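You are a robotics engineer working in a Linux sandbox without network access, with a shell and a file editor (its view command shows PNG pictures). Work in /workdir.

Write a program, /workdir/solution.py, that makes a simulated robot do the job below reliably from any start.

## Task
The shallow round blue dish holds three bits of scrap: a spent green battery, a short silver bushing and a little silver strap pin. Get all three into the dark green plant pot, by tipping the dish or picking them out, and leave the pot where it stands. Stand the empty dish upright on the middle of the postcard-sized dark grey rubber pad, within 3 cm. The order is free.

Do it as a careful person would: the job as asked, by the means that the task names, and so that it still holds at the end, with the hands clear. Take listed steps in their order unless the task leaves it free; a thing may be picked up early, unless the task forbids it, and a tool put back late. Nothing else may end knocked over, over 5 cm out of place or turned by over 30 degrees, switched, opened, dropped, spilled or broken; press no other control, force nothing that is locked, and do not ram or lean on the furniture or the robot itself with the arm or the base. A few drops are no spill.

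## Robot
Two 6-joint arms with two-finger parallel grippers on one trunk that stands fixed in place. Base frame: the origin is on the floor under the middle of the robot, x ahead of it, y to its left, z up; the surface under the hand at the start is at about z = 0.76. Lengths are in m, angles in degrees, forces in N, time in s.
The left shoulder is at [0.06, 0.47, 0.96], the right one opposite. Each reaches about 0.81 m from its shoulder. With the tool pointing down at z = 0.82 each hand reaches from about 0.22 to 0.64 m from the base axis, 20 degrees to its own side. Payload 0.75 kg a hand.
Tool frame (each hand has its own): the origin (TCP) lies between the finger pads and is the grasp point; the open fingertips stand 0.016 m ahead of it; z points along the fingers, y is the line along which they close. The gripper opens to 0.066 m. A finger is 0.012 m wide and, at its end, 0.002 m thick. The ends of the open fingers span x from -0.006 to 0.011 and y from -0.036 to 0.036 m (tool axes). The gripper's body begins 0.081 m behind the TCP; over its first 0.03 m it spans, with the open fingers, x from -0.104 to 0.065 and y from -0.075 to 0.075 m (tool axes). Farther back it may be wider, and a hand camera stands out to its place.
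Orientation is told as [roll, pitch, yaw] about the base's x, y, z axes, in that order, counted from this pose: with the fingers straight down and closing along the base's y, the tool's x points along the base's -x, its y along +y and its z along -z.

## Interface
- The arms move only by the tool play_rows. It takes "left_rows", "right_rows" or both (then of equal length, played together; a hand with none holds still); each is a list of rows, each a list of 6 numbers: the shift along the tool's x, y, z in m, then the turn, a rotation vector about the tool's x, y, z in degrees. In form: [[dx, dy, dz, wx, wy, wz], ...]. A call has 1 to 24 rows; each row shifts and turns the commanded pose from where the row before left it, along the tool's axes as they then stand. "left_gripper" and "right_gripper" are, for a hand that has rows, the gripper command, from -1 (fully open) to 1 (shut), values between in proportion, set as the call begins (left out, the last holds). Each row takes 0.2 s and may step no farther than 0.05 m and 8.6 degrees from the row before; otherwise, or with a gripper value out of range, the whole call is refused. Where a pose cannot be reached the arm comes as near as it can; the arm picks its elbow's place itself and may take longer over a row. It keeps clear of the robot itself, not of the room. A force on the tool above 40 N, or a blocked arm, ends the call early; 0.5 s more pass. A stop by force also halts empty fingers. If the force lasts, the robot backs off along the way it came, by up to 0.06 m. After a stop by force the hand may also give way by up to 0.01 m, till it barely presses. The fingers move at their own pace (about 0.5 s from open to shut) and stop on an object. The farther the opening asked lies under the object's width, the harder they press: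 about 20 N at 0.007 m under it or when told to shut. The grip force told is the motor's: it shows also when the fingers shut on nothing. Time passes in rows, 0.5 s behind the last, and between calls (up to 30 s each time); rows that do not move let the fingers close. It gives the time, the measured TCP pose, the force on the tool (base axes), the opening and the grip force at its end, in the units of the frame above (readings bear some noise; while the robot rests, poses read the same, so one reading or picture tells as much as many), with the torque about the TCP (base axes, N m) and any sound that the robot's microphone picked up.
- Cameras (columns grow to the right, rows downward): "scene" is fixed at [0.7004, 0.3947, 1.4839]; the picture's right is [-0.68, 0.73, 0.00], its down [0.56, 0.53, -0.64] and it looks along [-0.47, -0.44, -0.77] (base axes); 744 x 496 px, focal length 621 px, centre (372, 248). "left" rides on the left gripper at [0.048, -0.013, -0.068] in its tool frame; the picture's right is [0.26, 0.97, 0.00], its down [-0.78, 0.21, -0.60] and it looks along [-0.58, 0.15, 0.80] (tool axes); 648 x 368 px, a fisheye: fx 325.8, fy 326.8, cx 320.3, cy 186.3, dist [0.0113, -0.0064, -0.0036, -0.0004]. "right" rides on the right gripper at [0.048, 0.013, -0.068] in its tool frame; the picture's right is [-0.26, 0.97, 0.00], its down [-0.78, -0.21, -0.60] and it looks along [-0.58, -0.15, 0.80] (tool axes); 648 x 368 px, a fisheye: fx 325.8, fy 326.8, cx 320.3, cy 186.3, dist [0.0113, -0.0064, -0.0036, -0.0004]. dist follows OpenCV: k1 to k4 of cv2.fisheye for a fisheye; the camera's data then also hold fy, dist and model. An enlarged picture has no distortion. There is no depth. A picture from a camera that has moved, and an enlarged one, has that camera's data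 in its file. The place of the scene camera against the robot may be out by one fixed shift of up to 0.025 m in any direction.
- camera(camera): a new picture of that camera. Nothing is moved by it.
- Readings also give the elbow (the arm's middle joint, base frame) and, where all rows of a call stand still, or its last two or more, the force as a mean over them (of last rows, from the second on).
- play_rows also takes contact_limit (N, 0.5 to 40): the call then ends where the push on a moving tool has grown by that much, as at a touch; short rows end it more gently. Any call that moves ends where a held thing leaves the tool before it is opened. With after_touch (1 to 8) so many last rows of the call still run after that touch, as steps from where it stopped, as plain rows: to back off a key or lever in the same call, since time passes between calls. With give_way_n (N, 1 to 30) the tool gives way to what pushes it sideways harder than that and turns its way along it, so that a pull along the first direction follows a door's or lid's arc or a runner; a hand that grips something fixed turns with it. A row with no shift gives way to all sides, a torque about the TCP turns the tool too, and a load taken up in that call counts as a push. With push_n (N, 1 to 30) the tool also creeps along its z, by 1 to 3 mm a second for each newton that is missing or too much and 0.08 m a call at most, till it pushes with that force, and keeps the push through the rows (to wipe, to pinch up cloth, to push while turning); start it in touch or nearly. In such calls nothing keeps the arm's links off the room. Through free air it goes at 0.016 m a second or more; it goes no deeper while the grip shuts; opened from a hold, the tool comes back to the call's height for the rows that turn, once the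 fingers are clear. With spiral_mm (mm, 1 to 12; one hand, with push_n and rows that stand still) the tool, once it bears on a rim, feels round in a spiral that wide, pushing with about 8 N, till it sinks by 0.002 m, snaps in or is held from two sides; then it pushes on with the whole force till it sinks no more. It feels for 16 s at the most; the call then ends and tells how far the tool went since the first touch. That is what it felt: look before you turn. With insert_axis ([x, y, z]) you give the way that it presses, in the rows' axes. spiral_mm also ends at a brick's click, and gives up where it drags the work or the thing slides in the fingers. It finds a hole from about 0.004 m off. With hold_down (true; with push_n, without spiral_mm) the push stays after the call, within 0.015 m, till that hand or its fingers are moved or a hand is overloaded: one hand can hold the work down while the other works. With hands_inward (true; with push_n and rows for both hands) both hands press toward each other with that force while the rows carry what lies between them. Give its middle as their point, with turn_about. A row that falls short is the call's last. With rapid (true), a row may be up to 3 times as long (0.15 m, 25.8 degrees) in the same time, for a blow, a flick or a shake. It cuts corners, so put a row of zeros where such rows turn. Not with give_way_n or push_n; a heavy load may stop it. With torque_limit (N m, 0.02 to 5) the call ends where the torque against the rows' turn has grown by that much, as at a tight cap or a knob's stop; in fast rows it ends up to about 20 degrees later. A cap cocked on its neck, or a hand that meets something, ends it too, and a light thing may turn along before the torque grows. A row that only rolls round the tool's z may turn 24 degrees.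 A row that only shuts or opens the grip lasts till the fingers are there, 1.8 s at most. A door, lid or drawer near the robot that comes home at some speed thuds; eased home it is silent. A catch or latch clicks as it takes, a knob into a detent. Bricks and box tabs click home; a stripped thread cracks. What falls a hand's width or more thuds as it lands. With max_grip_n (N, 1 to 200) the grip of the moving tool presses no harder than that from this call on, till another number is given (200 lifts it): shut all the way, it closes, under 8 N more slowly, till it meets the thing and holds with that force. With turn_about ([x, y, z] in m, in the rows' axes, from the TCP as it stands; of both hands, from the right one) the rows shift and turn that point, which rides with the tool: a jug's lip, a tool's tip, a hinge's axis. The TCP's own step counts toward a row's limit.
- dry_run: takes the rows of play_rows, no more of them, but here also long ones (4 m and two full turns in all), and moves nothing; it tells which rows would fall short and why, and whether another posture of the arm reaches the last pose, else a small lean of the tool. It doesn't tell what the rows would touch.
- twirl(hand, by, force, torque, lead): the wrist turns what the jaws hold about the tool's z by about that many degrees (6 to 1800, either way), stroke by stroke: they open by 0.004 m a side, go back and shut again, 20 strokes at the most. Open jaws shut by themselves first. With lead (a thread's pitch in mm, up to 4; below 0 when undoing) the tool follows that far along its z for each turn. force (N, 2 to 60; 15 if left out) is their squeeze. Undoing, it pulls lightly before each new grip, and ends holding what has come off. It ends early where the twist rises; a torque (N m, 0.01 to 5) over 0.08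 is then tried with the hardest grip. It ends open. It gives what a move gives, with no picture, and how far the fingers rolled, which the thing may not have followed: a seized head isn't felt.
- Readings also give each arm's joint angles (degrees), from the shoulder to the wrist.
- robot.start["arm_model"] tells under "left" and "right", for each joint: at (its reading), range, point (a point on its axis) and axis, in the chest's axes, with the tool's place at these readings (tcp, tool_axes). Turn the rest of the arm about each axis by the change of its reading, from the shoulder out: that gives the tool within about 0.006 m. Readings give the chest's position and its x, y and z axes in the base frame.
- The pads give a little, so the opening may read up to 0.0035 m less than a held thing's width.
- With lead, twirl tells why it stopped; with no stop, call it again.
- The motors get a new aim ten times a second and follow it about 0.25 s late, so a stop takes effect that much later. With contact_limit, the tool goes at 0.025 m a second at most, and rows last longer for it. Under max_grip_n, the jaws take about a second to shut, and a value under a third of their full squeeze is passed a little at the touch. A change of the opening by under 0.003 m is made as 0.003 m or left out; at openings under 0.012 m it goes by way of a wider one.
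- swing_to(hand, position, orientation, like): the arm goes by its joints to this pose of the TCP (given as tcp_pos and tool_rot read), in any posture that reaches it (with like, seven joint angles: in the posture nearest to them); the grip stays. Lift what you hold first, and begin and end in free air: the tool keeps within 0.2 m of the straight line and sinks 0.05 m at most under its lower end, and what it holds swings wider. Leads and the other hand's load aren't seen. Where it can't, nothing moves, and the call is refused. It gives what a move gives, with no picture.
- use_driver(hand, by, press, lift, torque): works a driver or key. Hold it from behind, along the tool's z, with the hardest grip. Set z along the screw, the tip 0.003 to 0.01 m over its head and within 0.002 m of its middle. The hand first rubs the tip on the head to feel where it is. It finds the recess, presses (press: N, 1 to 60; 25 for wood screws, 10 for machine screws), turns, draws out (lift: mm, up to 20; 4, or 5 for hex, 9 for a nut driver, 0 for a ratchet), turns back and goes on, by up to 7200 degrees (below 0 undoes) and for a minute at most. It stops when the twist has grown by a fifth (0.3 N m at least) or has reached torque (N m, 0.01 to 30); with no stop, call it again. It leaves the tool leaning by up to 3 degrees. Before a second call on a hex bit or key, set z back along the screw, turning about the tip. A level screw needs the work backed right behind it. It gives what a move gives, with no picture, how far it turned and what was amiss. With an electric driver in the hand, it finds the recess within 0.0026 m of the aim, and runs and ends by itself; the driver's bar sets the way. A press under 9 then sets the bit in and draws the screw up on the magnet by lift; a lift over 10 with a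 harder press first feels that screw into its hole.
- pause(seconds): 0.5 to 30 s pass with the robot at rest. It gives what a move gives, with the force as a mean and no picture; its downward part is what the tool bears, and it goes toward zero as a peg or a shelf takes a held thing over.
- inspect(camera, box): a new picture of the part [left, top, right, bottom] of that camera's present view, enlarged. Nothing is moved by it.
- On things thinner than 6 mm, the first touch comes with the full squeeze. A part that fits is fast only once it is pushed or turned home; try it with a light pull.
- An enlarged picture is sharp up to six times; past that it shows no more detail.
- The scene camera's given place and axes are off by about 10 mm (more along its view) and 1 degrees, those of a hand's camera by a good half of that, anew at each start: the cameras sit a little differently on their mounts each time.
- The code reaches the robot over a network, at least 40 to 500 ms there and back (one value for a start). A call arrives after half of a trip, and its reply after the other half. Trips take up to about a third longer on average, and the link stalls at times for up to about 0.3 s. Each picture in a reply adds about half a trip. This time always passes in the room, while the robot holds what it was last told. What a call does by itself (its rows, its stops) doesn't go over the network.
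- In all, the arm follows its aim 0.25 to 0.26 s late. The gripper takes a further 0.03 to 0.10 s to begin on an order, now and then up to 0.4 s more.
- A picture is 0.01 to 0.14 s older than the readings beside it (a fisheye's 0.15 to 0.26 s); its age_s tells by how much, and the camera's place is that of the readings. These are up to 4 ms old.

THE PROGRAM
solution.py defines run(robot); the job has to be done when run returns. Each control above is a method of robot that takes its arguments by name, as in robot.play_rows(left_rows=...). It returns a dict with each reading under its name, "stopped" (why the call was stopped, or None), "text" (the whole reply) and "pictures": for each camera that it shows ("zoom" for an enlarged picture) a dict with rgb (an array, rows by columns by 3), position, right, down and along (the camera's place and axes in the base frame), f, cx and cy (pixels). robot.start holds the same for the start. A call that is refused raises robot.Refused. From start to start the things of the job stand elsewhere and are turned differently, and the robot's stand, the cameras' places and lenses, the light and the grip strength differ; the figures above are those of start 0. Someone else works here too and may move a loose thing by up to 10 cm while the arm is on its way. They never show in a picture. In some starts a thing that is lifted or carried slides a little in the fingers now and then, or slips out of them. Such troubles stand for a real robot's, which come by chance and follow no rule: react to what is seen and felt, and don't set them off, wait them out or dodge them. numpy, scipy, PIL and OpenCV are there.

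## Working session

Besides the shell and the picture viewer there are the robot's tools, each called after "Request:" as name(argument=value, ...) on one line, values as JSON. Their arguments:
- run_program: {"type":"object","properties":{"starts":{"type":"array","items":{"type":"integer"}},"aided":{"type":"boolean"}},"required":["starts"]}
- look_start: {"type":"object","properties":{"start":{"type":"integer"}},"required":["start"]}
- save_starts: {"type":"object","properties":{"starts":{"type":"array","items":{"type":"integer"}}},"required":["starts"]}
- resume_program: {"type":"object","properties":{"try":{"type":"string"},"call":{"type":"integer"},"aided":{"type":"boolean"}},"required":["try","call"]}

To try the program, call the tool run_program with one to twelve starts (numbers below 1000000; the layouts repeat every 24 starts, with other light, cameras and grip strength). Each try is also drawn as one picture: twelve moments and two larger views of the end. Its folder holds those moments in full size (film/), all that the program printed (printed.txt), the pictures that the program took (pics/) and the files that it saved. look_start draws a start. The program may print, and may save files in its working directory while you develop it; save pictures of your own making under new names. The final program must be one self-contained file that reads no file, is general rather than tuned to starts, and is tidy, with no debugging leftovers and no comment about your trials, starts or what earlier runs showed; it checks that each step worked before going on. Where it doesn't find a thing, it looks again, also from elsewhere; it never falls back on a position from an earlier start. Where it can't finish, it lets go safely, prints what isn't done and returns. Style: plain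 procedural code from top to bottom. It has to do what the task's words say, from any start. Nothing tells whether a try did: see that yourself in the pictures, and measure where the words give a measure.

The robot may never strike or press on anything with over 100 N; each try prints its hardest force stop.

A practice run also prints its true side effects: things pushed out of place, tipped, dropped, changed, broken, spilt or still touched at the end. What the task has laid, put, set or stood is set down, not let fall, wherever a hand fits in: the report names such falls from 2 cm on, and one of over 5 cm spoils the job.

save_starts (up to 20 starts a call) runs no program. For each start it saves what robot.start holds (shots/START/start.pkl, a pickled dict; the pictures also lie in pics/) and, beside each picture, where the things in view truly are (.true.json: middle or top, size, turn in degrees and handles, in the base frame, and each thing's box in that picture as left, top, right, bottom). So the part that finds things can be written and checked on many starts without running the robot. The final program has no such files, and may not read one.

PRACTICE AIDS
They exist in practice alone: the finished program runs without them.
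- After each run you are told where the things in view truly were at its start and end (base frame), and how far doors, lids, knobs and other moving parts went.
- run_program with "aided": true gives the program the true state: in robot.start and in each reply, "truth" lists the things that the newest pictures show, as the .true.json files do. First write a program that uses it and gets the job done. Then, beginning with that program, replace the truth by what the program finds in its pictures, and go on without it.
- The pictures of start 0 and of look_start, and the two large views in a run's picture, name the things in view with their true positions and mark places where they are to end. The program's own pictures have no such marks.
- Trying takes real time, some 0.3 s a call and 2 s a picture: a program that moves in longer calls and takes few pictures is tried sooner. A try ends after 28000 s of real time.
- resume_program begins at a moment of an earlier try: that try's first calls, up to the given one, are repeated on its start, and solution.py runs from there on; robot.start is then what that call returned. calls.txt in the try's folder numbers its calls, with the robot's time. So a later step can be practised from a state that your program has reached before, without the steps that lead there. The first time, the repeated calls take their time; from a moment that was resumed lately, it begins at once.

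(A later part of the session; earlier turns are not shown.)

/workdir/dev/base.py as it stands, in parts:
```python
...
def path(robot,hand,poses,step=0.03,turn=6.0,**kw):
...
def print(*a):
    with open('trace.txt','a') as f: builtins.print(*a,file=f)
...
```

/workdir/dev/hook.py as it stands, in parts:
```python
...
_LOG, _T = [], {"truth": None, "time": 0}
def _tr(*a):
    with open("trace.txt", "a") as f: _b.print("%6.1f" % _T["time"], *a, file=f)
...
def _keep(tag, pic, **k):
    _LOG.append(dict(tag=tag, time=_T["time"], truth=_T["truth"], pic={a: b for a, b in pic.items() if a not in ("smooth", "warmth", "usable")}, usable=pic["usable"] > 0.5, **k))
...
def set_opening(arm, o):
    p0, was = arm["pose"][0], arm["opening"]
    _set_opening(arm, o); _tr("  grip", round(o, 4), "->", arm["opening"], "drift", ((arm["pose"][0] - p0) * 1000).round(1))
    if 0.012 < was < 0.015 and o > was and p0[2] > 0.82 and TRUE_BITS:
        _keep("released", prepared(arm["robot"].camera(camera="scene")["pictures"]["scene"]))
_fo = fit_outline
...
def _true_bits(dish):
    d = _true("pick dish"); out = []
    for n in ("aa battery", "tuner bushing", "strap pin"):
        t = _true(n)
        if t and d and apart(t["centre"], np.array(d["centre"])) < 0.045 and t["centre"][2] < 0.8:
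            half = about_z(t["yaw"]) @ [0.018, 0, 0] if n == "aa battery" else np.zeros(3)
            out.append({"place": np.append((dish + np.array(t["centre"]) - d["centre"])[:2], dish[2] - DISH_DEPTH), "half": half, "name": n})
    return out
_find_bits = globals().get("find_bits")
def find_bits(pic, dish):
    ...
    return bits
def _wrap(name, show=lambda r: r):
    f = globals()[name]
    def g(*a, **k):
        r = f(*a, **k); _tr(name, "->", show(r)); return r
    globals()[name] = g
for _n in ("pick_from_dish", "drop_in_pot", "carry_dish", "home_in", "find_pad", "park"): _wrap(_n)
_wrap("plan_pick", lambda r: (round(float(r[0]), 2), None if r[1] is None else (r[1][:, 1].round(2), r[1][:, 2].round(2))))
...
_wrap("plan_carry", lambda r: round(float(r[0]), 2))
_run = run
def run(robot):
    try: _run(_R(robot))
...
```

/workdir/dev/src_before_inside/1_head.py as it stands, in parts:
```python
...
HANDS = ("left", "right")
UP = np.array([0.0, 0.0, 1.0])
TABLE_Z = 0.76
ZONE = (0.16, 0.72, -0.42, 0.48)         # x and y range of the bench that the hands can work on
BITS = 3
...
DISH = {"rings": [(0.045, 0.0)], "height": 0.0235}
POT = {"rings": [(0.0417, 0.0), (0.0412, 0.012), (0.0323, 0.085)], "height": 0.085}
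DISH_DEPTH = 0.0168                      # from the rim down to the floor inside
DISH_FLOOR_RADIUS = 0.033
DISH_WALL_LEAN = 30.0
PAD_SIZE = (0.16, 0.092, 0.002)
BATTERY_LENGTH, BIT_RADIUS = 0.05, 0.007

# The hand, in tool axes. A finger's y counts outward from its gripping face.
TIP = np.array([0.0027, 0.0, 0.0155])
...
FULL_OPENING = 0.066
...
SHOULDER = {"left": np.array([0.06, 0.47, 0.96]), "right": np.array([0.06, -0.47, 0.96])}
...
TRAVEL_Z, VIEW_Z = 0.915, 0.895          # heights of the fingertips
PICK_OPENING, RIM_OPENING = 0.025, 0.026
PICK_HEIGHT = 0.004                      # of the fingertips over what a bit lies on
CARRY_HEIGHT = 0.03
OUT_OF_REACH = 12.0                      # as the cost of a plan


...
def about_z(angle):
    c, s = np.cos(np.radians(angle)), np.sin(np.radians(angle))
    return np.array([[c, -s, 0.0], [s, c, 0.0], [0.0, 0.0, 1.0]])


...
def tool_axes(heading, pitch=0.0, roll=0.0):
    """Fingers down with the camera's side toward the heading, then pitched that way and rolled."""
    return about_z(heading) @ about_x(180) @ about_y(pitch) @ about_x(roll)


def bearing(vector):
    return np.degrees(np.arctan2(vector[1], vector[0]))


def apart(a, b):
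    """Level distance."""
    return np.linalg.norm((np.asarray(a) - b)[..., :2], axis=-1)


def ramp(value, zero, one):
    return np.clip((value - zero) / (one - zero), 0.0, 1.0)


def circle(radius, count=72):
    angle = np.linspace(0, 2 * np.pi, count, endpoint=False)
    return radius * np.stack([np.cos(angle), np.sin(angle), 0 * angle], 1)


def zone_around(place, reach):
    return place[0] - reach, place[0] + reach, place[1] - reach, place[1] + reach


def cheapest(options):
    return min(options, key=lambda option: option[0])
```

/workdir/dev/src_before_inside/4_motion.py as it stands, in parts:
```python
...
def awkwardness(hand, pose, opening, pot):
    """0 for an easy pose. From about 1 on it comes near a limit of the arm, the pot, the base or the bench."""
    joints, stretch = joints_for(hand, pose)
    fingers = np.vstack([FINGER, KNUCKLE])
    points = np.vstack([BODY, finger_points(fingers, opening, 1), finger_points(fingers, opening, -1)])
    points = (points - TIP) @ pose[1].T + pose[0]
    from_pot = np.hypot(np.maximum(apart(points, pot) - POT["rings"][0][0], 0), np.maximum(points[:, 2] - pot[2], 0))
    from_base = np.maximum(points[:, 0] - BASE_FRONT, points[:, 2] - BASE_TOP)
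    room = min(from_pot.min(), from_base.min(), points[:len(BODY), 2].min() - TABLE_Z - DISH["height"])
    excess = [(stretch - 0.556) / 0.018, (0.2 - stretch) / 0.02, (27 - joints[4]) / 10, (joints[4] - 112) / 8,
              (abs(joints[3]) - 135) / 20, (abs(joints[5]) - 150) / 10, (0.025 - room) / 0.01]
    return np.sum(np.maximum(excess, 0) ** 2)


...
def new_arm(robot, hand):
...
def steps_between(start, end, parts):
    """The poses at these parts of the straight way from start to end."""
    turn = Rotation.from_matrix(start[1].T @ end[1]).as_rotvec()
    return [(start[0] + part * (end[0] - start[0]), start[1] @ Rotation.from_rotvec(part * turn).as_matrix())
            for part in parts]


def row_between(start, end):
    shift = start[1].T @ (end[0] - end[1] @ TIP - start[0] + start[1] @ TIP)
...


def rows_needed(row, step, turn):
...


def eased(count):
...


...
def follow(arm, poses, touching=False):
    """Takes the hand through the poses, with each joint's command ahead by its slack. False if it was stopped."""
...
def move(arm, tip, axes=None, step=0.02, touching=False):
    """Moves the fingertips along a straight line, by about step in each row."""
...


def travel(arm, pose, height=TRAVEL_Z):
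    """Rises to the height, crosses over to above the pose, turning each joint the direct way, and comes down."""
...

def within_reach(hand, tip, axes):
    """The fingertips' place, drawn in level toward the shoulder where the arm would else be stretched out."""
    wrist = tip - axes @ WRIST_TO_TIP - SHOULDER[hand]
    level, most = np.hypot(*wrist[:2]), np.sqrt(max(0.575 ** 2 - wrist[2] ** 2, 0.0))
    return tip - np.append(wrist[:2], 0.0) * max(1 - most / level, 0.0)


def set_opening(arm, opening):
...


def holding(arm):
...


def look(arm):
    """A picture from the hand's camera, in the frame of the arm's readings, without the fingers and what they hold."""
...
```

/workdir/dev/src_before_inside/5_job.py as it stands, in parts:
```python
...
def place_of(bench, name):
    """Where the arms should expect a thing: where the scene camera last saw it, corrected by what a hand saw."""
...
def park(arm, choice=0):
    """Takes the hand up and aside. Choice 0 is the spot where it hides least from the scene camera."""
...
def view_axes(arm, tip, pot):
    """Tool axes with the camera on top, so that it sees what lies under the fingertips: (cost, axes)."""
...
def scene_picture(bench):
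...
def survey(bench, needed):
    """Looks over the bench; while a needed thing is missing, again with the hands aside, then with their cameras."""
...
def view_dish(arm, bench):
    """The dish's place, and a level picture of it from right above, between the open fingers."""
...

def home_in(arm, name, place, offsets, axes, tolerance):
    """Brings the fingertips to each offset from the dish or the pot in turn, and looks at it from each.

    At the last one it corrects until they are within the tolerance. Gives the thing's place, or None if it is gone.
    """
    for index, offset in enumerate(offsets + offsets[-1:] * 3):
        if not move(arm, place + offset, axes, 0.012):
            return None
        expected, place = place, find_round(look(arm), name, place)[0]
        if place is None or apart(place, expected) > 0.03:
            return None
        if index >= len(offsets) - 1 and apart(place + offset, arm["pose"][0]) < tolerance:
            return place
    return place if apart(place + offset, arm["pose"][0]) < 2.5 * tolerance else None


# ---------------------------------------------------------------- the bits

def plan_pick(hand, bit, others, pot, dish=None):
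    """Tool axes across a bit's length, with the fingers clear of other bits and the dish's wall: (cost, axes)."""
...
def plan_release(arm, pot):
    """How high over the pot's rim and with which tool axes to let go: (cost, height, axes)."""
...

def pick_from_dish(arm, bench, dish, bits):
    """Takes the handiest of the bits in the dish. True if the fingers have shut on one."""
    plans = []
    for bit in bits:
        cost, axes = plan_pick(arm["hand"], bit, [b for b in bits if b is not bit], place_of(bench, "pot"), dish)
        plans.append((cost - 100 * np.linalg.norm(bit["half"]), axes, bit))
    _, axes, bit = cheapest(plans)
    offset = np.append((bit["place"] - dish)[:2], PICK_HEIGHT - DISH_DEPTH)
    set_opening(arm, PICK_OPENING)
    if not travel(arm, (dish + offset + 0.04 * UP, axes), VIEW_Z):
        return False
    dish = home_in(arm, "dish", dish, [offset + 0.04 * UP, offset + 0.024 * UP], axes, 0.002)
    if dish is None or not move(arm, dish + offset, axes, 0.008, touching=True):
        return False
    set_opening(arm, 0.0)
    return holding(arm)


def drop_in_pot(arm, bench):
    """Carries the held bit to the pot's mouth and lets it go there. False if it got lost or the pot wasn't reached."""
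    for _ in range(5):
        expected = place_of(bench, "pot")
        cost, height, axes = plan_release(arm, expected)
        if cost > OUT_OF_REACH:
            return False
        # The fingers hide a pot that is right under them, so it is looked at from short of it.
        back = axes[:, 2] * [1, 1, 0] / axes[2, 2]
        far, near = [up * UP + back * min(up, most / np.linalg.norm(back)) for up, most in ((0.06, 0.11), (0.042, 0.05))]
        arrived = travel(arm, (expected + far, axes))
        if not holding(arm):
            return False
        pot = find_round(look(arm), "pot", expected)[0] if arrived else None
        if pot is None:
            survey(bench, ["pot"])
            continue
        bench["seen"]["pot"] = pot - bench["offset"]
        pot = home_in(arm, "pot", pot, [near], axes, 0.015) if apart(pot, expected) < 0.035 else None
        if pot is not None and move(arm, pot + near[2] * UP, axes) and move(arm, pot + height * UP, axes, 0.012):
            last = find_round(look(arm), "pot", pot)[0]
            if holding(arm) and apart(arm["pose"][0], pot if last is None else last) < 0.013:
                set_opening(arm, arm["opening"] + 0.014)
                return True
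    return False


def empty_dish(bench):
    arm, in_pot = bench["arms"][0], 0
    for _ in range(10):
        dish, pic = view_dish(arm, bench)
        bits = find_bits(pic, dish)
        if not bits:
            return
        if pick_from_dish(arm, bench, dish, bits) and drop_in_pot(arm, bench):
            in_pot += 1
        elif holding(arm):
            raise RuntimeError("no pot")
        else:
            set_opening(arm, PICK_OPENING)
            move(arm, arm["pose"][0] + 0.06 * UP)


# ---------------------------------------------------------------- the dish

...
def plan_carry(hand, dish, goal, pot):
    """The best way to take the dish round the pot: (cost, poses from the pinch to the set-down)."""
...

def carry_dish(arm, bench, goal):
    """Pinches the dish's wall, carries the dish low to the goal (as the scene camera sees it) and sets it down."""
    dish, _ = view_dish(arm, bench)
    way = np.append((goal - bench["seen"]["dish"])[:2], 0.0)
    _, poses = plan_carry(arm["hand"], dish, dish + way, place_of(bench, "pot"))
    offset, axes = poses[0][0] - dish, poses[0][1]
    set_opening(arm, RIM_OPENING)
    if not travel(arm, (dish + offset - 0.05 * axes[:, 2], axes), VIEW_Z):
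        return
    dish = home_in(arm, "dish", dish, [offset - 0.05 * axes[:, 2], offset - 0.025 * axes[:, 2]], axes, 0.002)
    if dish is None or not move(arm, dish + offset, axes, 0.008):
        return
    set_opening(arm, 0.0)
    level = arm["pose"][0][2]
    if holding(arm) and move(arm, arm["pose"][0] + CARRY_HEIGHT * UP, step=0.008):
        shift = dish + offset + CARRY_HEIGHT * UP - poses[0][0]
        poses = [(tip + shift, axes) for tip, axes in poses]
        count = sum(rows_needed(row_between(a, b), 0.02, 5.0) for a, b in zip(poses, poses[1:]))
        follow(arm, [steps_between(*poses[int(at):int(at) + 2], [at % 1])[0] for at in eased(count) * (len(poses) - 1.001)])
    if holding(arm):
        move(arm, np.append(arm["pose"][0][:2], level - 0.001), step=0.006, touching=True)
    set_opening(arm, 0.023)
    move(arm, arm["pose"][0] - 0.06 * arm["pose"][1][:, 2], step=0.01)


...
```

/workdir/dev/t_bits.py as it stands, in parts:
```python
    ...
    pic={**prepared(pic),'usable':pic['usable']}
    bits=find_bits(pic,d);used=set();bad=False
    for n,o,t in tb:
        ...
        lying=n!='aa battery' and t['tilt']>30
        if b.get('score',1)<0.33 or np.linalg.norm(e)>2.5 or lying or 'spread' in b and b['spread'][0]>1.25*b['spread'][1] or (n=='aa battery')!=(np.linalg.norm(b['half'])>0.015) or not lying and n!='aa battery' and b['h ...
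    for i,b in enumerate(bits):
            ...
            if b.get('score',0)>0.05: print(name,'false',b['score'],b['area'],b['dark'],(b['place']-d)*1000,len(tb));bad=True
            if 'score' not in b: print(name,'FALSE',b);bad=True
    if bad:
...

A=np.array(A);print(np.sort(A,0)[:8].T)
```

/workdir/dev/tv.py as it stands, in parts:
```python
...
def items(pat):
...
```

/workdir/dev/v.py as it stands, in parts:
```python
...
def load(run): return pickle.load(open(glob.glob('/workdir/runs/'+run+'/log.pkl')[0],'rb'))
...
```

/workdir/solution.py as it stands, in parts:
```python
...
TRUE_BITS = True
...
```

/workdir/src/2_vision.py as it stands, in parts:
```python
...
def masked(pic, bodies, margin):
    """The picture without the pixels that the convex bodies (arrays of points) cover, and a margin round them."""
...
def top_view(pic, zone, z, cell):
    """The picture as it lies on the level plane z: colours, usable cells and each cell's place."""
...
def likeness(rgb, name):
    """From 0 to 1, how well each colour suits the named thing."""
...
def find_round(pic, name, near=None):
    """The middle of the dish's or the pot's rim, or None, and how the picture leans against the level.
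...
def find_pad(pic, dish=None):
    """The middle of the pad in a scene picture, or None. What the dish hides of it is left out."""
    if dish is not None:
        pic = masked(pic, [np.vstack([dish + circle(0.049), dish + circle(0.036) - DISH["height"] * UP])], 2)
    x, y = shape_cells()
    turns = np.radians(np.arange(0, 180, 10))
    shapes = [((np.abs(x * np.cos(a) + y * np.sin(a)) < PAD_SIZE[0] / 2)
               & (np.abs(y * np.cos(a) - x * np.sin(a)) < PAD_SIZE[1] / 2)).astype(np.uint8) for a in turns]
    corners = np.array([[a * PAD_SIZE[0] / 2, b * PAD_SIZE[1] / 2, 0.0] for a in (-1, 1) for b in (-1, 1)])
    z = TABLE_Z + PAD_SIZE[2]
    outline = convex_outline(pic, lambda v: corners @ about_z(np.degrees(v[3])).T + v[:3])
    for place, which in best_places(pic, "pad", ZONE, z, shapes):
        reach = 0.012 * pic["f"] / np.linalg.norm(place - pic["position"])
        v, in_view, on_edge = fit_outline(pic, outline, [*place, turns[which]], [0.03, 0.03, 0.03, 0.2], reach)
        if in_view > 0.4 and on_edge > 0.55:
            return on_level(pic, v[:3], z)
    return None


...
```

```bash
cd /workdir; cat > src/3_bits.py <<'E'


def round_body(place, name, margin=0.0):
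    """Points whose hull covers the dish or the pot."""
    thing = DISH if name == "dish" else POT
    rim = place + circle(thing["rings"][0][0] + margin, 24)
    return np.vstack([rim, place + circle(FOOT_RADIUS + margin, 24) - thing["height"] * UP])


def blob_of(weight, places):
    """The middle of the weighted cells, the level direction of their length, and their spread along and across it."""
    weight, places = weight[weight > 0], places[weight > 0]
    spread, directions = np.linalg.eigh(np.cov(places[:, :2].T, aweights=weight, bias=True))
    return weight @ places / weight.sum(), np.append(directions[:, 1], 0.0), np.sqrt(np.maximum(spread[::-1], 0))


def smoothed(mask, gap, least):
    """The mask with gaps of up to so many cells filled, and without what is narrower than the least cells."""
    for operation, size in ((cv2.MORPH_CLOSE, gap), (cv2.MORPH_OPEN, least)):
        disc = cv2.getStructuringElement(cv2.MORPH_ELLIPSE, (size, size))
        mask = cv2.morphologyEx(mask.astype(np.float32), operation, disc)
    return mask


def glitter(rgb, inside):
    """Which cells lie on an edge, and how much the cells around each one hold hard edges of every direction.

    Chrome mirrors the room in small, hard patches, while the sheen on glaze and the grain of wood are soft or run one way.
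    """
    dx, dy = np.gradient(np.log(rgb + 0.25 * rgb.mean() + 1), axis=(0, 1))
    steepness = np.sqrt((dx ** 2 + dy ** 2).mean(-1))
    weight = ramp(steepness, 0.04, 0.09) * inside / (steepness ** 2 + 1e-9)
    xx, xy, yy = [cv2.GaussianBlur(weight * (a * b).mean(-1), (0, 0), 8) for a, b in ((dx, dx), (dx, dy), (dy, dy))]
    return ramp(steepness, 0.015, 0.05) * inside, xx + yy - np.hypot(xx - yy, 2 * xy)


def find_bits(pic, spot, radius, least_glitter):
    """The bits within the radius of a spot on a level surface, the surest first.

    Each has its place on the surface and, as a vector, half of what it is longer than wide.
    """
    rgb, usable, places = top_view(pic, zone_around(spot, radius + 0.011), spot[2] + BIT_RADIUS, 0.0005)
    inside, places = usable & (apart(places, spot) < radius), places - BIT_RADIUS * UP
    ground = cv2.medianBlur(rgb.astype(np.uint8), 41).astype(float)
    tints = [colour @ [2.0, -1.0, -1.0] / colour.sum(-1).clip(60) for colour in (rgb, ground)]
    foreign = np.maximum(ramp(np.abs(rgb - ground).max(-1) / (rgb.mean() + 1), 0.1, 0.3),
                         ramp(np.abs(tints[0] - tints[1]), 0.1, 0.2))
    bits = []

    green = smoothed((likeness(rgb, "battery") > 0.5) & inside, 1, 5)
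    if green.sum() > 400:
        middle, direction, _ = blob_of(green, places)
        along, across, _ = np.moveaxis((places - middle) @ about_z(bearing(direction)), -1, 0)
        ends = np.percentile(along[green > 0], [1, 99])
        # Beyond one end of the green sleeve lies the silver cap.
        silver = [(rgb.min(-1) * foreign)[np.hypot(along - end, across) < 0.004].sum() for end in ends + [-0.005, 0.005]]
        shift = ends[0] + BATTERY_LENGTH / 2 if silver[1] > silver[0] else ends[1] - BATTERY_LENGTH / 2
        bits.append({"place": middle + shift * direction, "half": direction * (BATTERY_LENGTH / 2 - BIT_RADIUS)})
        inside &= (np.abs(along - shift) > BATTERY_LENGTH / 2 + 0.004) | (np.abs(across) > BIT_RADIUS + 0.003)

    while len(bits) < BITS:
        edges, score = glitter(rgb, inside)
        if score.max() < least_glitter:
            break
        solid = ramp(smoothed(foreign * smoothed(edges, 21, 1) * inside, 7, 11), 0.4, 0.8) + 1e-6
        middle = peak = places[np.unravel_index(np.argmax(score), score.shape)]
        for _ in range(3):
            middle, direction, spread = blob_of(solid * (apart(places, middle) < 0.0105), places)
        bits.append({"place": middle, "half": direction * 3 * max(spread[0] - 1.4 * spread[1], 0.0)})
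        inside &= (apart(places, middle) > 0.0105) & (apart(places, peak) > 0.005)
    return bits


def changed_places(before, after):
    """Places on the bench where something small shows in one scene picture and not in the other, the plainest first."""
    (old, was_seen, places), (new, is_seen, _) = [top_view(pic, ZONE, TABLE_Z + BIT_RADIUS, 0.0015) for pic in (before, after)]
    seen = (was_seen & is_seen)[..., None]
    change = np.log((new + 25) / (old + 25))
    change = (change - np.median(change[seen[..., 0]], axis=0)) * seen
    change = np.abs(change - cv2.GaussianBlur(change, (0, 0), 12)).max(-1) * seen[..., 0]
    score = cv2.GaussianBlur(change, (0, 0), 2.5) - cv2.GaussianBlur(change, (0, 0), 12)
    found = []
    while len(found) < 3 and score.max() > 0.07:
        found.append(places[np.unravel_index(np.argmax(score), score.shape)] - BIT_RADIUS * UP)
        score[apart(places, found[-1]) < 0.04] = 0
    return found
E
python - <<'E'
p='/workdir/src/1_head.py'; s=open(p).read()
s=s.replace('''DISH_FLOOR_RADIUS = 0.033
''','''DISH_FLOOR_RADIUS = 0.033
FOOT_RADIUS = 0.036                      # covers the foot of either
''')
s=s.replace('''BATTERY_LENGTH, BIT_RADIUS = 0.05, 0.007
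''','''BATTERY_LENGTH, BIT_RADIUS = 0.05, 0.007
SURE_GLITTER, FAINT_GLITTER = 0.25, 0.12  # a lamp's glint in the glaze can pass for a faint bit
''')
s=s.replace('''OUT_OF_REACH = 12.0                      # as the cost of a plan
''','''AWKWARD, OUT_OF_REACH = 8.0, 14.0        # as the cost of a plan
''')
open(p,'w').write(s)

p='/workdir/src/2_vision.py'; s=open(p).read()
s=s.replace('''[np.vstack([dish + circle(0.049), dish + circle(0.036) - DISH["height"] * UP])], 2)''','''[round_body(dish, "dish", 0.003)], 2)''')
open(p,'w').write(s)

p='/workdir/src/4_motion.py'; s=open(p).read()
s=s.replace('''              (abs(joints[3]) - 135) / 20, (abs(joints[5]) - 150) / 10, (0.025 - room) / 0.01]
''','''              (abs(joints[3]) - 135) / 20, (abs(joints[5]) - 150) / 10, (0.025 - room) / 0.01,
              (stretch - 0.595) / 0.004, (0.01 - room) / 0.002]
''')
s=s.replace('''def within_reach(hand''','''def feel_down(arm, lowest):
    """Lowers the fingertips in small steps till they stay behind, or down to the lowest height."""
    tip, axes = arm["pose"]
    for z in np.arange(tip[2] - 0.003, lowest, -0.003):
        if not follow(arm, [(np.append(tip[:2], z), axes)], touching=True) or arm["pose"][0][2] > z + 0.006:
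            return


def within_reach(hand''')
open(p,'w').write(s)

p='/workdir/src/5_job.py'; s=open(p).read()
a=s.index('def home_in('); b=s.index('# ---------------------------------------------------------------- the bits')
s=s[:a]+'''def home_in(arm, find, place, offsets, axes, tolerance):
    """Brings the fingertips to each offset from a thing in turn, and looks at it from each with find(picture, near).

    At the last one it corrects until they are within the tolerance. Gives the thing's place, or None if it is gone.
    """
    for index, offset in enumerate(offsets + offsets[-1:] * 3):
        if not move(arm, place + offset, axes, 0.012):
            return None
        expected, place = place, find(look(arm), place)
        if place is None or apart(place, expected) > 0.03:
            return None
        if index >= len(offsets) - 1 and apart(place + offset, arm["pose"][0]) < tolerance:
            return place
    return place if apart(place + offset, arm["pose"][0]) < 2.5 * tolerance else None


def finder(name):
    return lambda pic, near: find_round(pic, name, near)[0]


def handiest(bench, cost_for):
    """The arm that has it easiest: (cost, arm). The other one gets out of its way."""
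    cost, arm = cheapest([(cost_for(arm), arm) for arm in bench["arms"]])
    for other in bench["arms"]:
        if other is not arm:
            park(other)
    return cost, arm


'''+s[b:]
s=s.replace('home_in(arm, "dish", ','home_in(arm, finder("dish"), ').replace('home_in(arm, "pot", ','home_in(arm, finder("pot"), ')

a=s.index('def pick_from_dish('); b=s.index('def drop_in_pot(')
s=s[:a]+'''def fetch_cost(arm, place, pot):
    """How hard it is for the arm to take a bit from the place to the pot."""
    return plan_pick(arm["hand"], {"place": place, "half": np.zeros(3)}, [], pot)[0] + plan_release(arm, pot)[0]


def pinch_bit(arm, tip, axes):
    """Goes down the last stretch and shuts the fingers. True if they hold something thicker than the dish's wall."""
    if move(arm, tip, axes, 0.008, touching=True):
        set_opening(arm, 0.0)
    return holding(arm) and arm["opening"] > 0.005


def let_go(arm):
    set_opening(arm, PICK_OPENING)
    move(arm, arm["pose"][0] + max(VIEW_Z - 0.05 - arm["pose"][0][2], 0.0) * UP)


def pick_from_dish(arm, dish, bit, axes):
    offset = np.append((bit["place"] - dish)[:2], PICK_HEIGHT - DISH_DEPTH)
    set_opening(arm, PICK_OPENING)
    if not travel(arm, (dish + offset + 0.04 * UP, axes), VIEW_Z):
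        return False
    dish = home_in(arm, finder("dish"), dish, [offset + 0.04 * UP, offset + 0.024 * UP], axes, 0.002)
    return dish is not None and pinch_bit(arm, dish + offset, axes)


def pick_from_bench(arm, bench, spot):
    """Looks for a bit that lies near the spot, beside the dish and the pot, and picks it up."""
    things = {name: place_of(bench, name) for name in ("dish", "pot")}

    def bits_near(pic, near, radius):
        for name, expected in things.items():
            place = find_round(pic, name, expected)[0]
            things[name] = place if place is not None and apart(place, expected) < 0.025 else expected
        pic = masked(pic, [round_body(place, name, 0.002) for name, place in things.items()], 2)
        return sorted(find_bits(pic, near, radius, SURE_GLITTER), key=lambda bit: apart(bit["place"], near))

    def find(pic, near):
        return next((bit["place"] for bit in bits_near(pic, near, 0.035)), None)

    set_opening(arm, FULL_OPENING)
    tip = np.append(spot[:2], VIEW_Z)
    bits = bits_near(look(arm), spot, 0.065) if travel(arm, (tip, view_axes(arm, tip, things["pot"])[1])) else []
    if not bits:
        return False
    rim = [{"place": place, "half": np.zeros(3)} for place in things["dish"] + circle(0.041, 36)]
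    cost, axes = plan_pick(arm["hand"], bits[0], bits[1:] + rim, things["pot"])
    set_opening(arm, PICK_OPENING)
    if cost > OUT_OF_REACH or not travel(arm, (bits[0]["place"] + 0.045 * UP, axes), VIEW_Z):
        return False
    place = home_in(arm, find, bits[0]["place"], [0.045 * UP], axes, 0.003)
    if place is None:
        return False
    # A bit is too small to tell its distance, so the bench's height is felt before the last aim is taken.
    move(arm, place + 0.015 * UP, axes, 0.008)
    feel_down(arm, place[2] - 0.02)
    place = home_in(arm, find, np.append(place[:2], arm["pose"][0][2]), [0.03 * UP], axes, 0.002)
    return place is not None and pinch_bit(arm, place + 0.002 * UP, axes)


def put_back(arm, bench):
    """Sets the held bit down in the dish."""
    floor = place_of(bench, "dish") - DISH_DEPTH * UP
    axes = plan_pick(arm["hand"], {"place": floor, "half": np.zeros(3)}, [], place_of(bench, "pot"))[1]
    if travel(arm, (floor + 0.06 * UP, axes)):
        dish = home_in(arm, finder("dish"), floor + DISH_DEPTH * UP, [0.02 * UP], axes, 0.004)
        feel_down(arm, floor[2] - 0.01 if dish is None else dish[2] - DISH_DEPTH + PICK_HEIGHT)
        let_go(arm)


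'''+s[b:]

a=s.index('def empty_dish('); b=s.index('# ---------------------------------------------------------------- the dish')
s=s[:a]+'''def deliver(arm, bench, picked):
    """Follows up a pick: counts the bit once it is in the pot, and leaves the hand empty in any case."""
    if not picked:
        let_go(arm)
    elif drop_in_pot(arm, bench):
        bench["in_pot"] += 1
    elif holding(arm):
        put_back(arm, bench)
    else:
        bench["lost_at"].append(arm["pose"][0] - bench["offset"])
        let_go(arm)


def clear_picture(bench):
    """A scene picture with both hands aside, without the dish and the pot."""
    for arm in bench["arms"]:
        park(arm)
    survey(bench, ["dish", "pot"])
    return masked(scene_picture(bench), [round_body(bench["seen"][name], name, 0.004) for name in ("dish", "pot")], 2)


def fetch_stray(bench):
    """Looks for a missing bit where the bench has changed, where one was lost and behind the pot. True if one was picked."""
    pic = clear_picture(bench)
    behind_pot = bench["seen"]["pot"] + about_z(bearing(bench["seen"]["pot"] - pic["position"])) @ [0.08, 0.0, 0.0]
    for spot in changed_places(bench["at_first"], pic) + bench["lost_at"][::-1] + [behind_pot]:
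        spot = np.append(spot[:2], TABLE_Z) + bench["offset"]
        _, arm = handiest(bench, lambda arm: fetch_cost(arm, spot, place_of(bench, "pot")))
        picked = pick_from_bench(arm, bench, spot)
        deliver(arm, bench, picked)
        if picked:
            return True
    return False


def bring_dish_in(bench):
    """Carries the dish to where one hand reaches both it and the pot: onto the pad, if that will do."""
    dish, pot = place_of(bench, "dish"), place_of(bench, "pot")
    options = []
    for spot in [place_of(bench, "pad")[:2], *product((0.3, 0.4), (-0.08, 0.0, 0.08))]:
        spot = np.append(spot, dish[2])
        cost = min(fetch_cost(arm, spot - DISH_DEPTH * UP, pot) for arm in bench["arms"])
        cost += min(plan_carry(hand, dish, spot, pot)[0] for hand in HANDS) + 2 * bool(options)
        options.append((cost + 100 * (apart(spot, pot) < 0.12 or apart(spot, dish) < 0.03), spot))
    carry_dish(bench, cheapest(options)[1] - bench["offset"])
    clear_picture(bench)


def fill_pot(bench):
    """Takes bit after bit to the pot, until the dish shows empty and all are counted or no more can be found."""
    least_glitter, dish_moves = SURE_GLITTER, 0
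    for _ in range(4 * BITS):
        floor, pot = place_of(bench, "dish") - DISH_DEPTH * UP, place_of(bench, "pot")
        cost, arm = handiest(bench, lambda arm: fetch_cost(arm, floor, pot))
        if cost < AWKWARD or dish_moves > 1:
            dish, pic = view_dish(arm, bench)
            bits = find_bits(pic, dish - DISH_DEPTH * UP, 0.039, least_glitter)[:max(BITS - bench["in_pot"], 1)]
            if not bits:
                if bench["in_pot"] >= BITS or least_glitter == FAINT_GLITTER:
                    return
                least_glitter = SURE_GLITTER if fetch_stray(bench) else FAINT_GLITTER
                continue
            plans = [(*plan_pick(arm["hand"], bit, [b for b in bits if b is not bit], place_of(bench, "pot"), dish), bit)
                     for bit in bits]
            cost, axes, bit = min(plans, key=lambda plan: plan[0] - 100 * np.linalg.norm(plan[2]["half"]))
            if awkwardness(arm["hand"], (bit["place"], axes), PICK_OPENING, place_of(bench, "pot")) < OUT_OF_REACH:
                deliver(arm, bench, pick_from_dish(arm, dish, bit, axes))
                least_glitter = SURE_GLITTER
                continue
        if dish_moves > 1:
            return
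        bring_dish_in(bench)
        dish_moves += 1


'''+s[b:]

a=s.index('def carry_dish(')
s=s[:a]+'''def carry_dish(bench, goal):
    """Pinches the dish's wall, carries the dish low to the goal (as the scene camera sees it) and sets it down."""
    def plan(arm, dish):
        way = np.append((goal - bench["seen"]["dish"])[:2], 0.0)
        return plan_carry(arm["hand"], dish, dish + way, place_of(bench, "pot"))

    _, arm = handiest(bench, lambda arm: plan(arm, place_of(bench, "dish"))[0])
    dish, _ = view_dish(arm, bench)
    cost, poses = plan(arm, dish)
    offset, axes = poses[0][0] - dish, poses[0][1]
    set_opening(arm, RIM_OPENING)
    if cost > 2 * OUT_OF_REACH or not travel(arm, (dish + offset - 0.05 * axes[:, 2], axes), VIEW_Z):
        return
    dish = home_in(arm, finder("dish"), dish, [offset - 0.05 * axes[:, 2], offset - 0.025 * axes[:, 2]], axes, 0.002)
    if dish is None or not move(arm, dish + offset, axes, 0.008):
        return
    set_opening(arm, 0.0)
    level = arm["pose"][0][2]
    if holding(arm) and move(arm, arm["pose"][0] + CARRY_HEIGHT * UP, step=0.008):
        shift = dish + offset + CARRY_HEIGHT * UP - poses[0][0]
        poses = [(tip + shift, axes) for tip, axes in poses]
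        count = sum(rows_needed(row_between(a, b), 0.02, 5.0) for a, b in zip(poses, poses[1:]))
        follow(arm, [steps_between(*poses[int(at):int(at) + 2], [at % 1])[0] for at in eased(count) * (len(poses) - 1.001)])
    if holding(arm):
        move(arm, np.append(arm["pose"][0][:2], level - 0.001), step=0.006, touching=True)
    set_opening(arm, 0.023)
    move(arm, arm["pose"][0] - 0.06 * arm["pose"][1][:, 2], step=0.01)


def dish_on_pad(bench):
    for arm in bench["arms"]:
        park(arm)
    survey(bench, ["dish", "pot", "pad"])
    return apart(bench["seen"]["dish"], bench["seen"]["pad"]) < 0.018


def place_dish(bench):
    for _ in range(5):
        if dish_on_pad(bench):
            return True
        carry_dish(bench, bench["seen"]["pad"])
    return dish_on_pad(bench)


def run(robot):
    bench = {"robot": robot, "arms": [new_arm(robot, hand) for hand in HANDS], "seen": {}, "offset": np.zeros(3),
             "in_pot": 0, "lost_at": []}
    placed = False
    try:
        bench["at_first"] = clear_picture(bench)
        survey(bench, ["pad"])
        # A bit that could not be got at may lie free once the dish has been moved, hence a second round.
        for _ in range(2):
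            if bench["in_pot"] < BITS:
                placed = False
                fill_pot(bench)
                placed = place_dish(bench)
    except (RuntimeError, robot.Refused) as trouble:
        print("Stopped:", trouble)
    for arm in bench["arms"]:
        if holding(arm):
            put_back(arm, bench)
        park(arm)
    if bench["in_pot"] < BITS:
        print(f"Not done: only {bench['in_pot']} of the {BITS} bits are known to be in the pot.")
    if not placed:
        print("Not done: the dish is not known to stand on the middle of the pad.")
'''
open(p,'w').write(s)

p='/workdir/dev/hook.py'; s=open(p).read()
a=s.index('_find_bits = globals()'); b=s.index('def _wrap')
s=s[:a]+'''_find_bits = find_bits
_glitter = glitter
def glitter(rgb, inside):
    r = _glitter(rgb, inside); _T.setdefault("gl", []).append(round(float(r[1].max()), 2)); return r
def find_bits(pic, spot, radius, least):
    _T["gl"] = []
    bits = _find_bits(pic, spot, radius, least)
    dish = spot + DISH_DEPTH * UP
    tb = _true_bits(dish) if radius == 0.039 else []
    _keep("bits" if radius == 0.039 else "stray", pic, place=dish, radius=radius, bits=bits)
    _tr("bits#%d" % (len(_LOG) - 1), spot, radius, _T["gl"], [(((b["place"] - dish)[:2] * 1000).round(1), (b["half"][:2] * 1000).round(0)) for b in bits], "true", [((b["place"] - dish)[:2] * 1000).round(0) for b in tb])
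    return bits
_changed = changed_places
def changed_places(a, b):
    r = _changed(a, b); _keep("before", a); _keep("after", b, found=r); _tr("changed", r); return r
'''+s[b:]
s=s.replace('("pick_from_dish", "drop_in_pot",','("pick_from_dish", "pick_from_bench", "put_back", "feel_down", "bring_dish_in", "fetch_stray", "dish_on_pad", "drop_in_pot",')
s=s.replace('_run = run\n','_wrap("handiest", lambda r: (round(float(r[0]), 2), r[1]["hand"]))\n_run = run\n')
s=s.replace(' and TRUE_BITS:\n        _keep("released"',' and TRUE_BITS and False:\n        _keep("released"')
open(p,'w').write(s)

p='/workdir/dev/t_bits.py'; s=open(p).read()
s=s.replace("bits=find_bits(pic,d)","bits=find_bits(pic,d-DISH_DEPTH*UP,0.039,0.25)")
s=s[:s.index("\nA=np.array(A)")]
s=s.replace("if 'score' not in b: print(name,'FALSE',b)","print(name,'FALSE',b)").replace(" or not lying and n!='aa battery' and b['half'].any()"," or not lying and n!='aa battery' and np.linalg.norm(b['half'])>0.0015")
open(p,'w').write(s)
E
python dev/t_bits.py; cat dev/t_plan.py; ./build.sh dev
```

```text
008s0#2 tuner bushing [-0.35 -2.66] None [0.] tilt 0 -90.0 [-0.29 -0.25  0.  ]
008s0#17 tuner bushing [2.59 0.74] None [0.] tilt 100 -102.0 [-1.59 -0.47  0.  ]
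008s0#27 strap pin [-0.79 -2.49] None [0.] tilt 0 -83.0 [-0.  0.  0.]
009s0#3 tuner bushing [-0.39 -2.75] None [0.] tilt 0 -90.0 [0.42 0.55 0.  ]
009s0#11 tuner bushing [-0.98 -3.42] None [0.] tilt 0 -90.0 [-0. -0.  0.]
011s3#5 tuner bushing [ 0.42 -2.54] None [0.] tilt 0 -90.0 [0. 0. 0.]
011s3#5 strap pin [-2.71 -1.18] None [0.] tilt 0 -90.0 [-0.  0.  0.]
011s3#14 tuner bushing [-0.03 -2.72] None [0.] tilt 0 -90.0 [0.01 0.01 0.  ]
aa battery 21 [ 1.   -0.11] [0.16 0.65] [1.2 1.3]
tuner bushing 47 [-0.17 -0.51] [0.76 1.18] [2.59 3.42]
strap pin 59 [-0.59 -0.36] [0.66 0.77] [2.71 2.49]
true [] false []
import sys,json;sys.path.insert(0,'/workdir/dev')
import glob
exec(''.join(open(f).read() for f in sorted(glob.glob('/workdir/src/*.py'))))
np.set_printoptions(suppress=True,precision=2,linewidth=200)
for s in range(24):
    T={t['name']:t for t in json.load(open(f'/workdir/shots/{s}/pics/000_scene.true.json'))['things']}
    d,p,a=[np.array([*T[n]['centre'][:2],z]) for n,z in(('pick dish',.7835),('plant pot',.845),('parts pad',.7835))]
    c,P=plan_carry('left',d,a,p);c2,_=plan_carry('right',d,a,p)
    arm={'hand':'left','pose':(np.array([.4,.1,.9]),tool_axes(0,25))}
    ax,cv=view_axes(arm,p+0.023*UP,0.013,p)
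    bits=[{'place':np.array([*T[n]['centre'][:2],.767]),'half':np.array([0,.018*(n=='aa battery'),0])} for n in('aa battery','tuner bushing','strap pin')]
    pk=[plan_pick('left',b,bits[i+1:],{'pot':p},d) for i,b in enumerate(bits)]
    print(s,'carry',round(c,2),round(c2,2),'pot',round(cv,2),round(np.degrees(np.arccos(-ax[2,2]))),joints_for('left',(p+0.01*UP,ax))[0].round(0),'pick',np.array([k[0] for k in pk]),[round(np.degrees(np.arccos(-k[1][2,2]))) for k in pk],[round(joints_for('left',(b['place'],k[1]))[0][5]) for b,k in zip(bits,pk)])
1136 solution.py
```

```bash
cd /workdir; cat > dev/t_plan.py <<'E'
import sys,json,time;sys.path.insert(0,'/workdir/dev')
import glob
exec(''.join(open(f).read() for f in sorted(glob.glob('/workdir/src/*.py'))))
np.set_printoptions(suppress=True,precision=2,linewidth=200)
rng=np.random.default_rng(0)
arms=[{'hand':h,'pose':(SHOULDER[h]+[.25,0,.07],tool_axes(180)),'opening':0.02} for h in HANDS]
for s in range(24):
    T={t['name']:t for t in json.load(open(f'/workdir/shots/{s}/pics/000_scene.true.json'))['things']}
    d,p,a=[np.array([*T[n]['centre'][:2],z]) for n,z in(('pick dish',.7835),('plant pot',.845),('parts pad',.7835))]
    t=time.time()
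    f=[fetch_cost(arm,d-DISH_DEPTH*UP,p) for arm in arms];t=time.time()-t
    c=[plan_carry(h,d,a,p)[0] for h in HANDS]
    f2=[min(fetch_cost(arm,d-DISH_DEPTH*UP,p+np.array([*o,0])) for arm in arms) for o in ((0,-0.03),(0,-0.1),(0.07,-0.07))]
    print(s,d[:2],p[:2],a[:2],'fetch',np.array(f),'carry',np.array(c),'pot moved',np.array(f2),'%.1fs'%t)
E
python dev/t_plan.py
```

```text
0 [0.5  0.18] [ 0.47 -0.1 ] [0.29 0.08] fetch [  1.11 430.67] carry [  0.13 146.36] pot moved [1.36 5.57 8.44] 1.4s
1 [0.5  0.18] [ 0.5  -0.03] [0.3  0.03] fetch [  0.83 430.73] carry [  0.13 147.58] pot moved [0.97 1.68 2.74] 1.5s
2 [0.45 0.08] [ 0.45 -0.06] [0.29 0.07] fetch [0.85 7.01] carry [0.12 1.07] pot moved [0.97 1.77 2.46] 1.8s
3 [0.5  0.18] [ 0.41 -0.09] [0.32 0.19] fetch [  0.83 430.66] carry [  0.13 146.36] pot moved [1.02 1.9  2.45] 1.4s
4 [0.45 0.03] [ 0.36 -0.12] [0.3  0.03] fetch [1.02 2.77] carry [0.12 9.27] pot moved [1.22 1.78 1.79] 1.4s
5 [0.45 0.13] [ 0.42 -0.14] [0.28 0.  ] fetch [ 1.16 23.42] carry [0.12 5.42] pot moved [ 1.51  7.72 10.36] 1.4s
6 [0.5  0.18] [ 0.45 -0.1 ] [0.32 0.17] fetch [  1.03 430.67] carry [  0.13 146.36] pot moved [1.29 4.32 6.22] 1.4s
7 [0.5  0.18] [0.49 0.01] [ 0.37 -0.03] fetch [  0.68 435.43] carry [  0.6  178.07] pot moved [0.74 1.15 1.47] 1.9s
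8 [0.45 0.03] [ 0.44 -0.14] [ 0.3  -0.11] fetch [1.48 1.86] carry [0.12 4.18] pot moved [1.79 1.78 1.79] 1.4s
9 [0.45 0.13] [ 0.46 -0.12] [0.3  0.06] fetch [ 1.26 23.42] carry [0.15 0.89] pot moved [ 1.78 10.16 23.43] 1.6s
10 [0.45 0.03] [ 0.46 -0.09] [ 0.31 -0.17] fetch [1.21 3.65] carry [1.39 3.92] pot moved [1.38 1.79 1.8 ] 1.6s
11 [0.45 0.08] [ 0.39 -0.11] [0.33 0.1 ] fetch [0.87 4.6 ] carry [0.12 0.38] pot moved [1.05 2.46 3.06] 1.9s
12 [0.5  0.18] [ 0.51 -0.07] [0.34 0.2 ] fetch [  1.15 430.69] carry [  0.13 146.36] pot moved [1.44 5.42 9.4 ] 1.3s
13 [0.45 0.13] [ 0.4  -0.15] [0.29 0.02] fetch [ 1.27 23.41] carry [0.13 1.1 ] pot moved [ 1.69 10.13 16.41] 1.2s
14 [0.45 0.13] [ 0.45 -0.08] [ 0.32 -0.02] fetch [ 0.93 23.43] carry [0.09 1.33] pot moved [1.15 2.7  4.25] 1.7s
15 [0.45 0.13] [ 0.4  -0.05] [0.31 0.19] fetch [ 0.65 32.67] carry [0.15 5.09] pot moved [0.75 1.16 1.26] 1.5s
16 [0.45 0.13] [ 0.44 -0.07] [0.31 0.01] fetch [ 0.83 23.43] carry [0.11 4.41] pot moved [0.93 1.72 2.27] 1.7s
17 [0.45 0.03] [ 0.45 -0.08] [ 0.29 -0.14] fetch [1.13 4.98] carry [1.75 3.14] pot moved [1.28 1.79 1.8 ] 1.9s
18 [0.5  0.18] [ 0.46 -0.06] [0.32 0.02] fetch [  0.83 430.67] carry [  0.12 146.36] pot moved [1.03 1.86 2.8 ] 1.8s
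19 [0.45 0.03] [ 0.47 -0.15] [ 0.31 -0.13] fetch [1.96 1.79] carry [0.06 3.88] pot moved [1.79 1.79 1.8 ] 2.1s
20 [0.5  0.18] [ 0.49 -0.05] [0.3 0. ] fetch [  0.92 430.69] carry [  0.11 146.42] pot moved [1.03 2.06 3.77] 1.5s
21 [0.45 0.03] [ 0.4  -0.09] [0.29 0.06] fetch [1.   7.82] carry [0.19 8.1 ] pot moved [1.11 1.78 1.79] 2.0s
22 [0.5  0.18] [ 0.5  -0.11] [ 0.32 -0.01] fetch [  1.35 430.67] carry [  0.09 146.36] pot moved [ 1.92 13.03 44.59] 1.5s
23 [0.45 0.03] [ 0.44 -0.16] [ 0.31 -0.03] fetch [1.66 1.79] carry [0.06 4.61] pot moved [1.79 1.78 1.79] 1.3s
```

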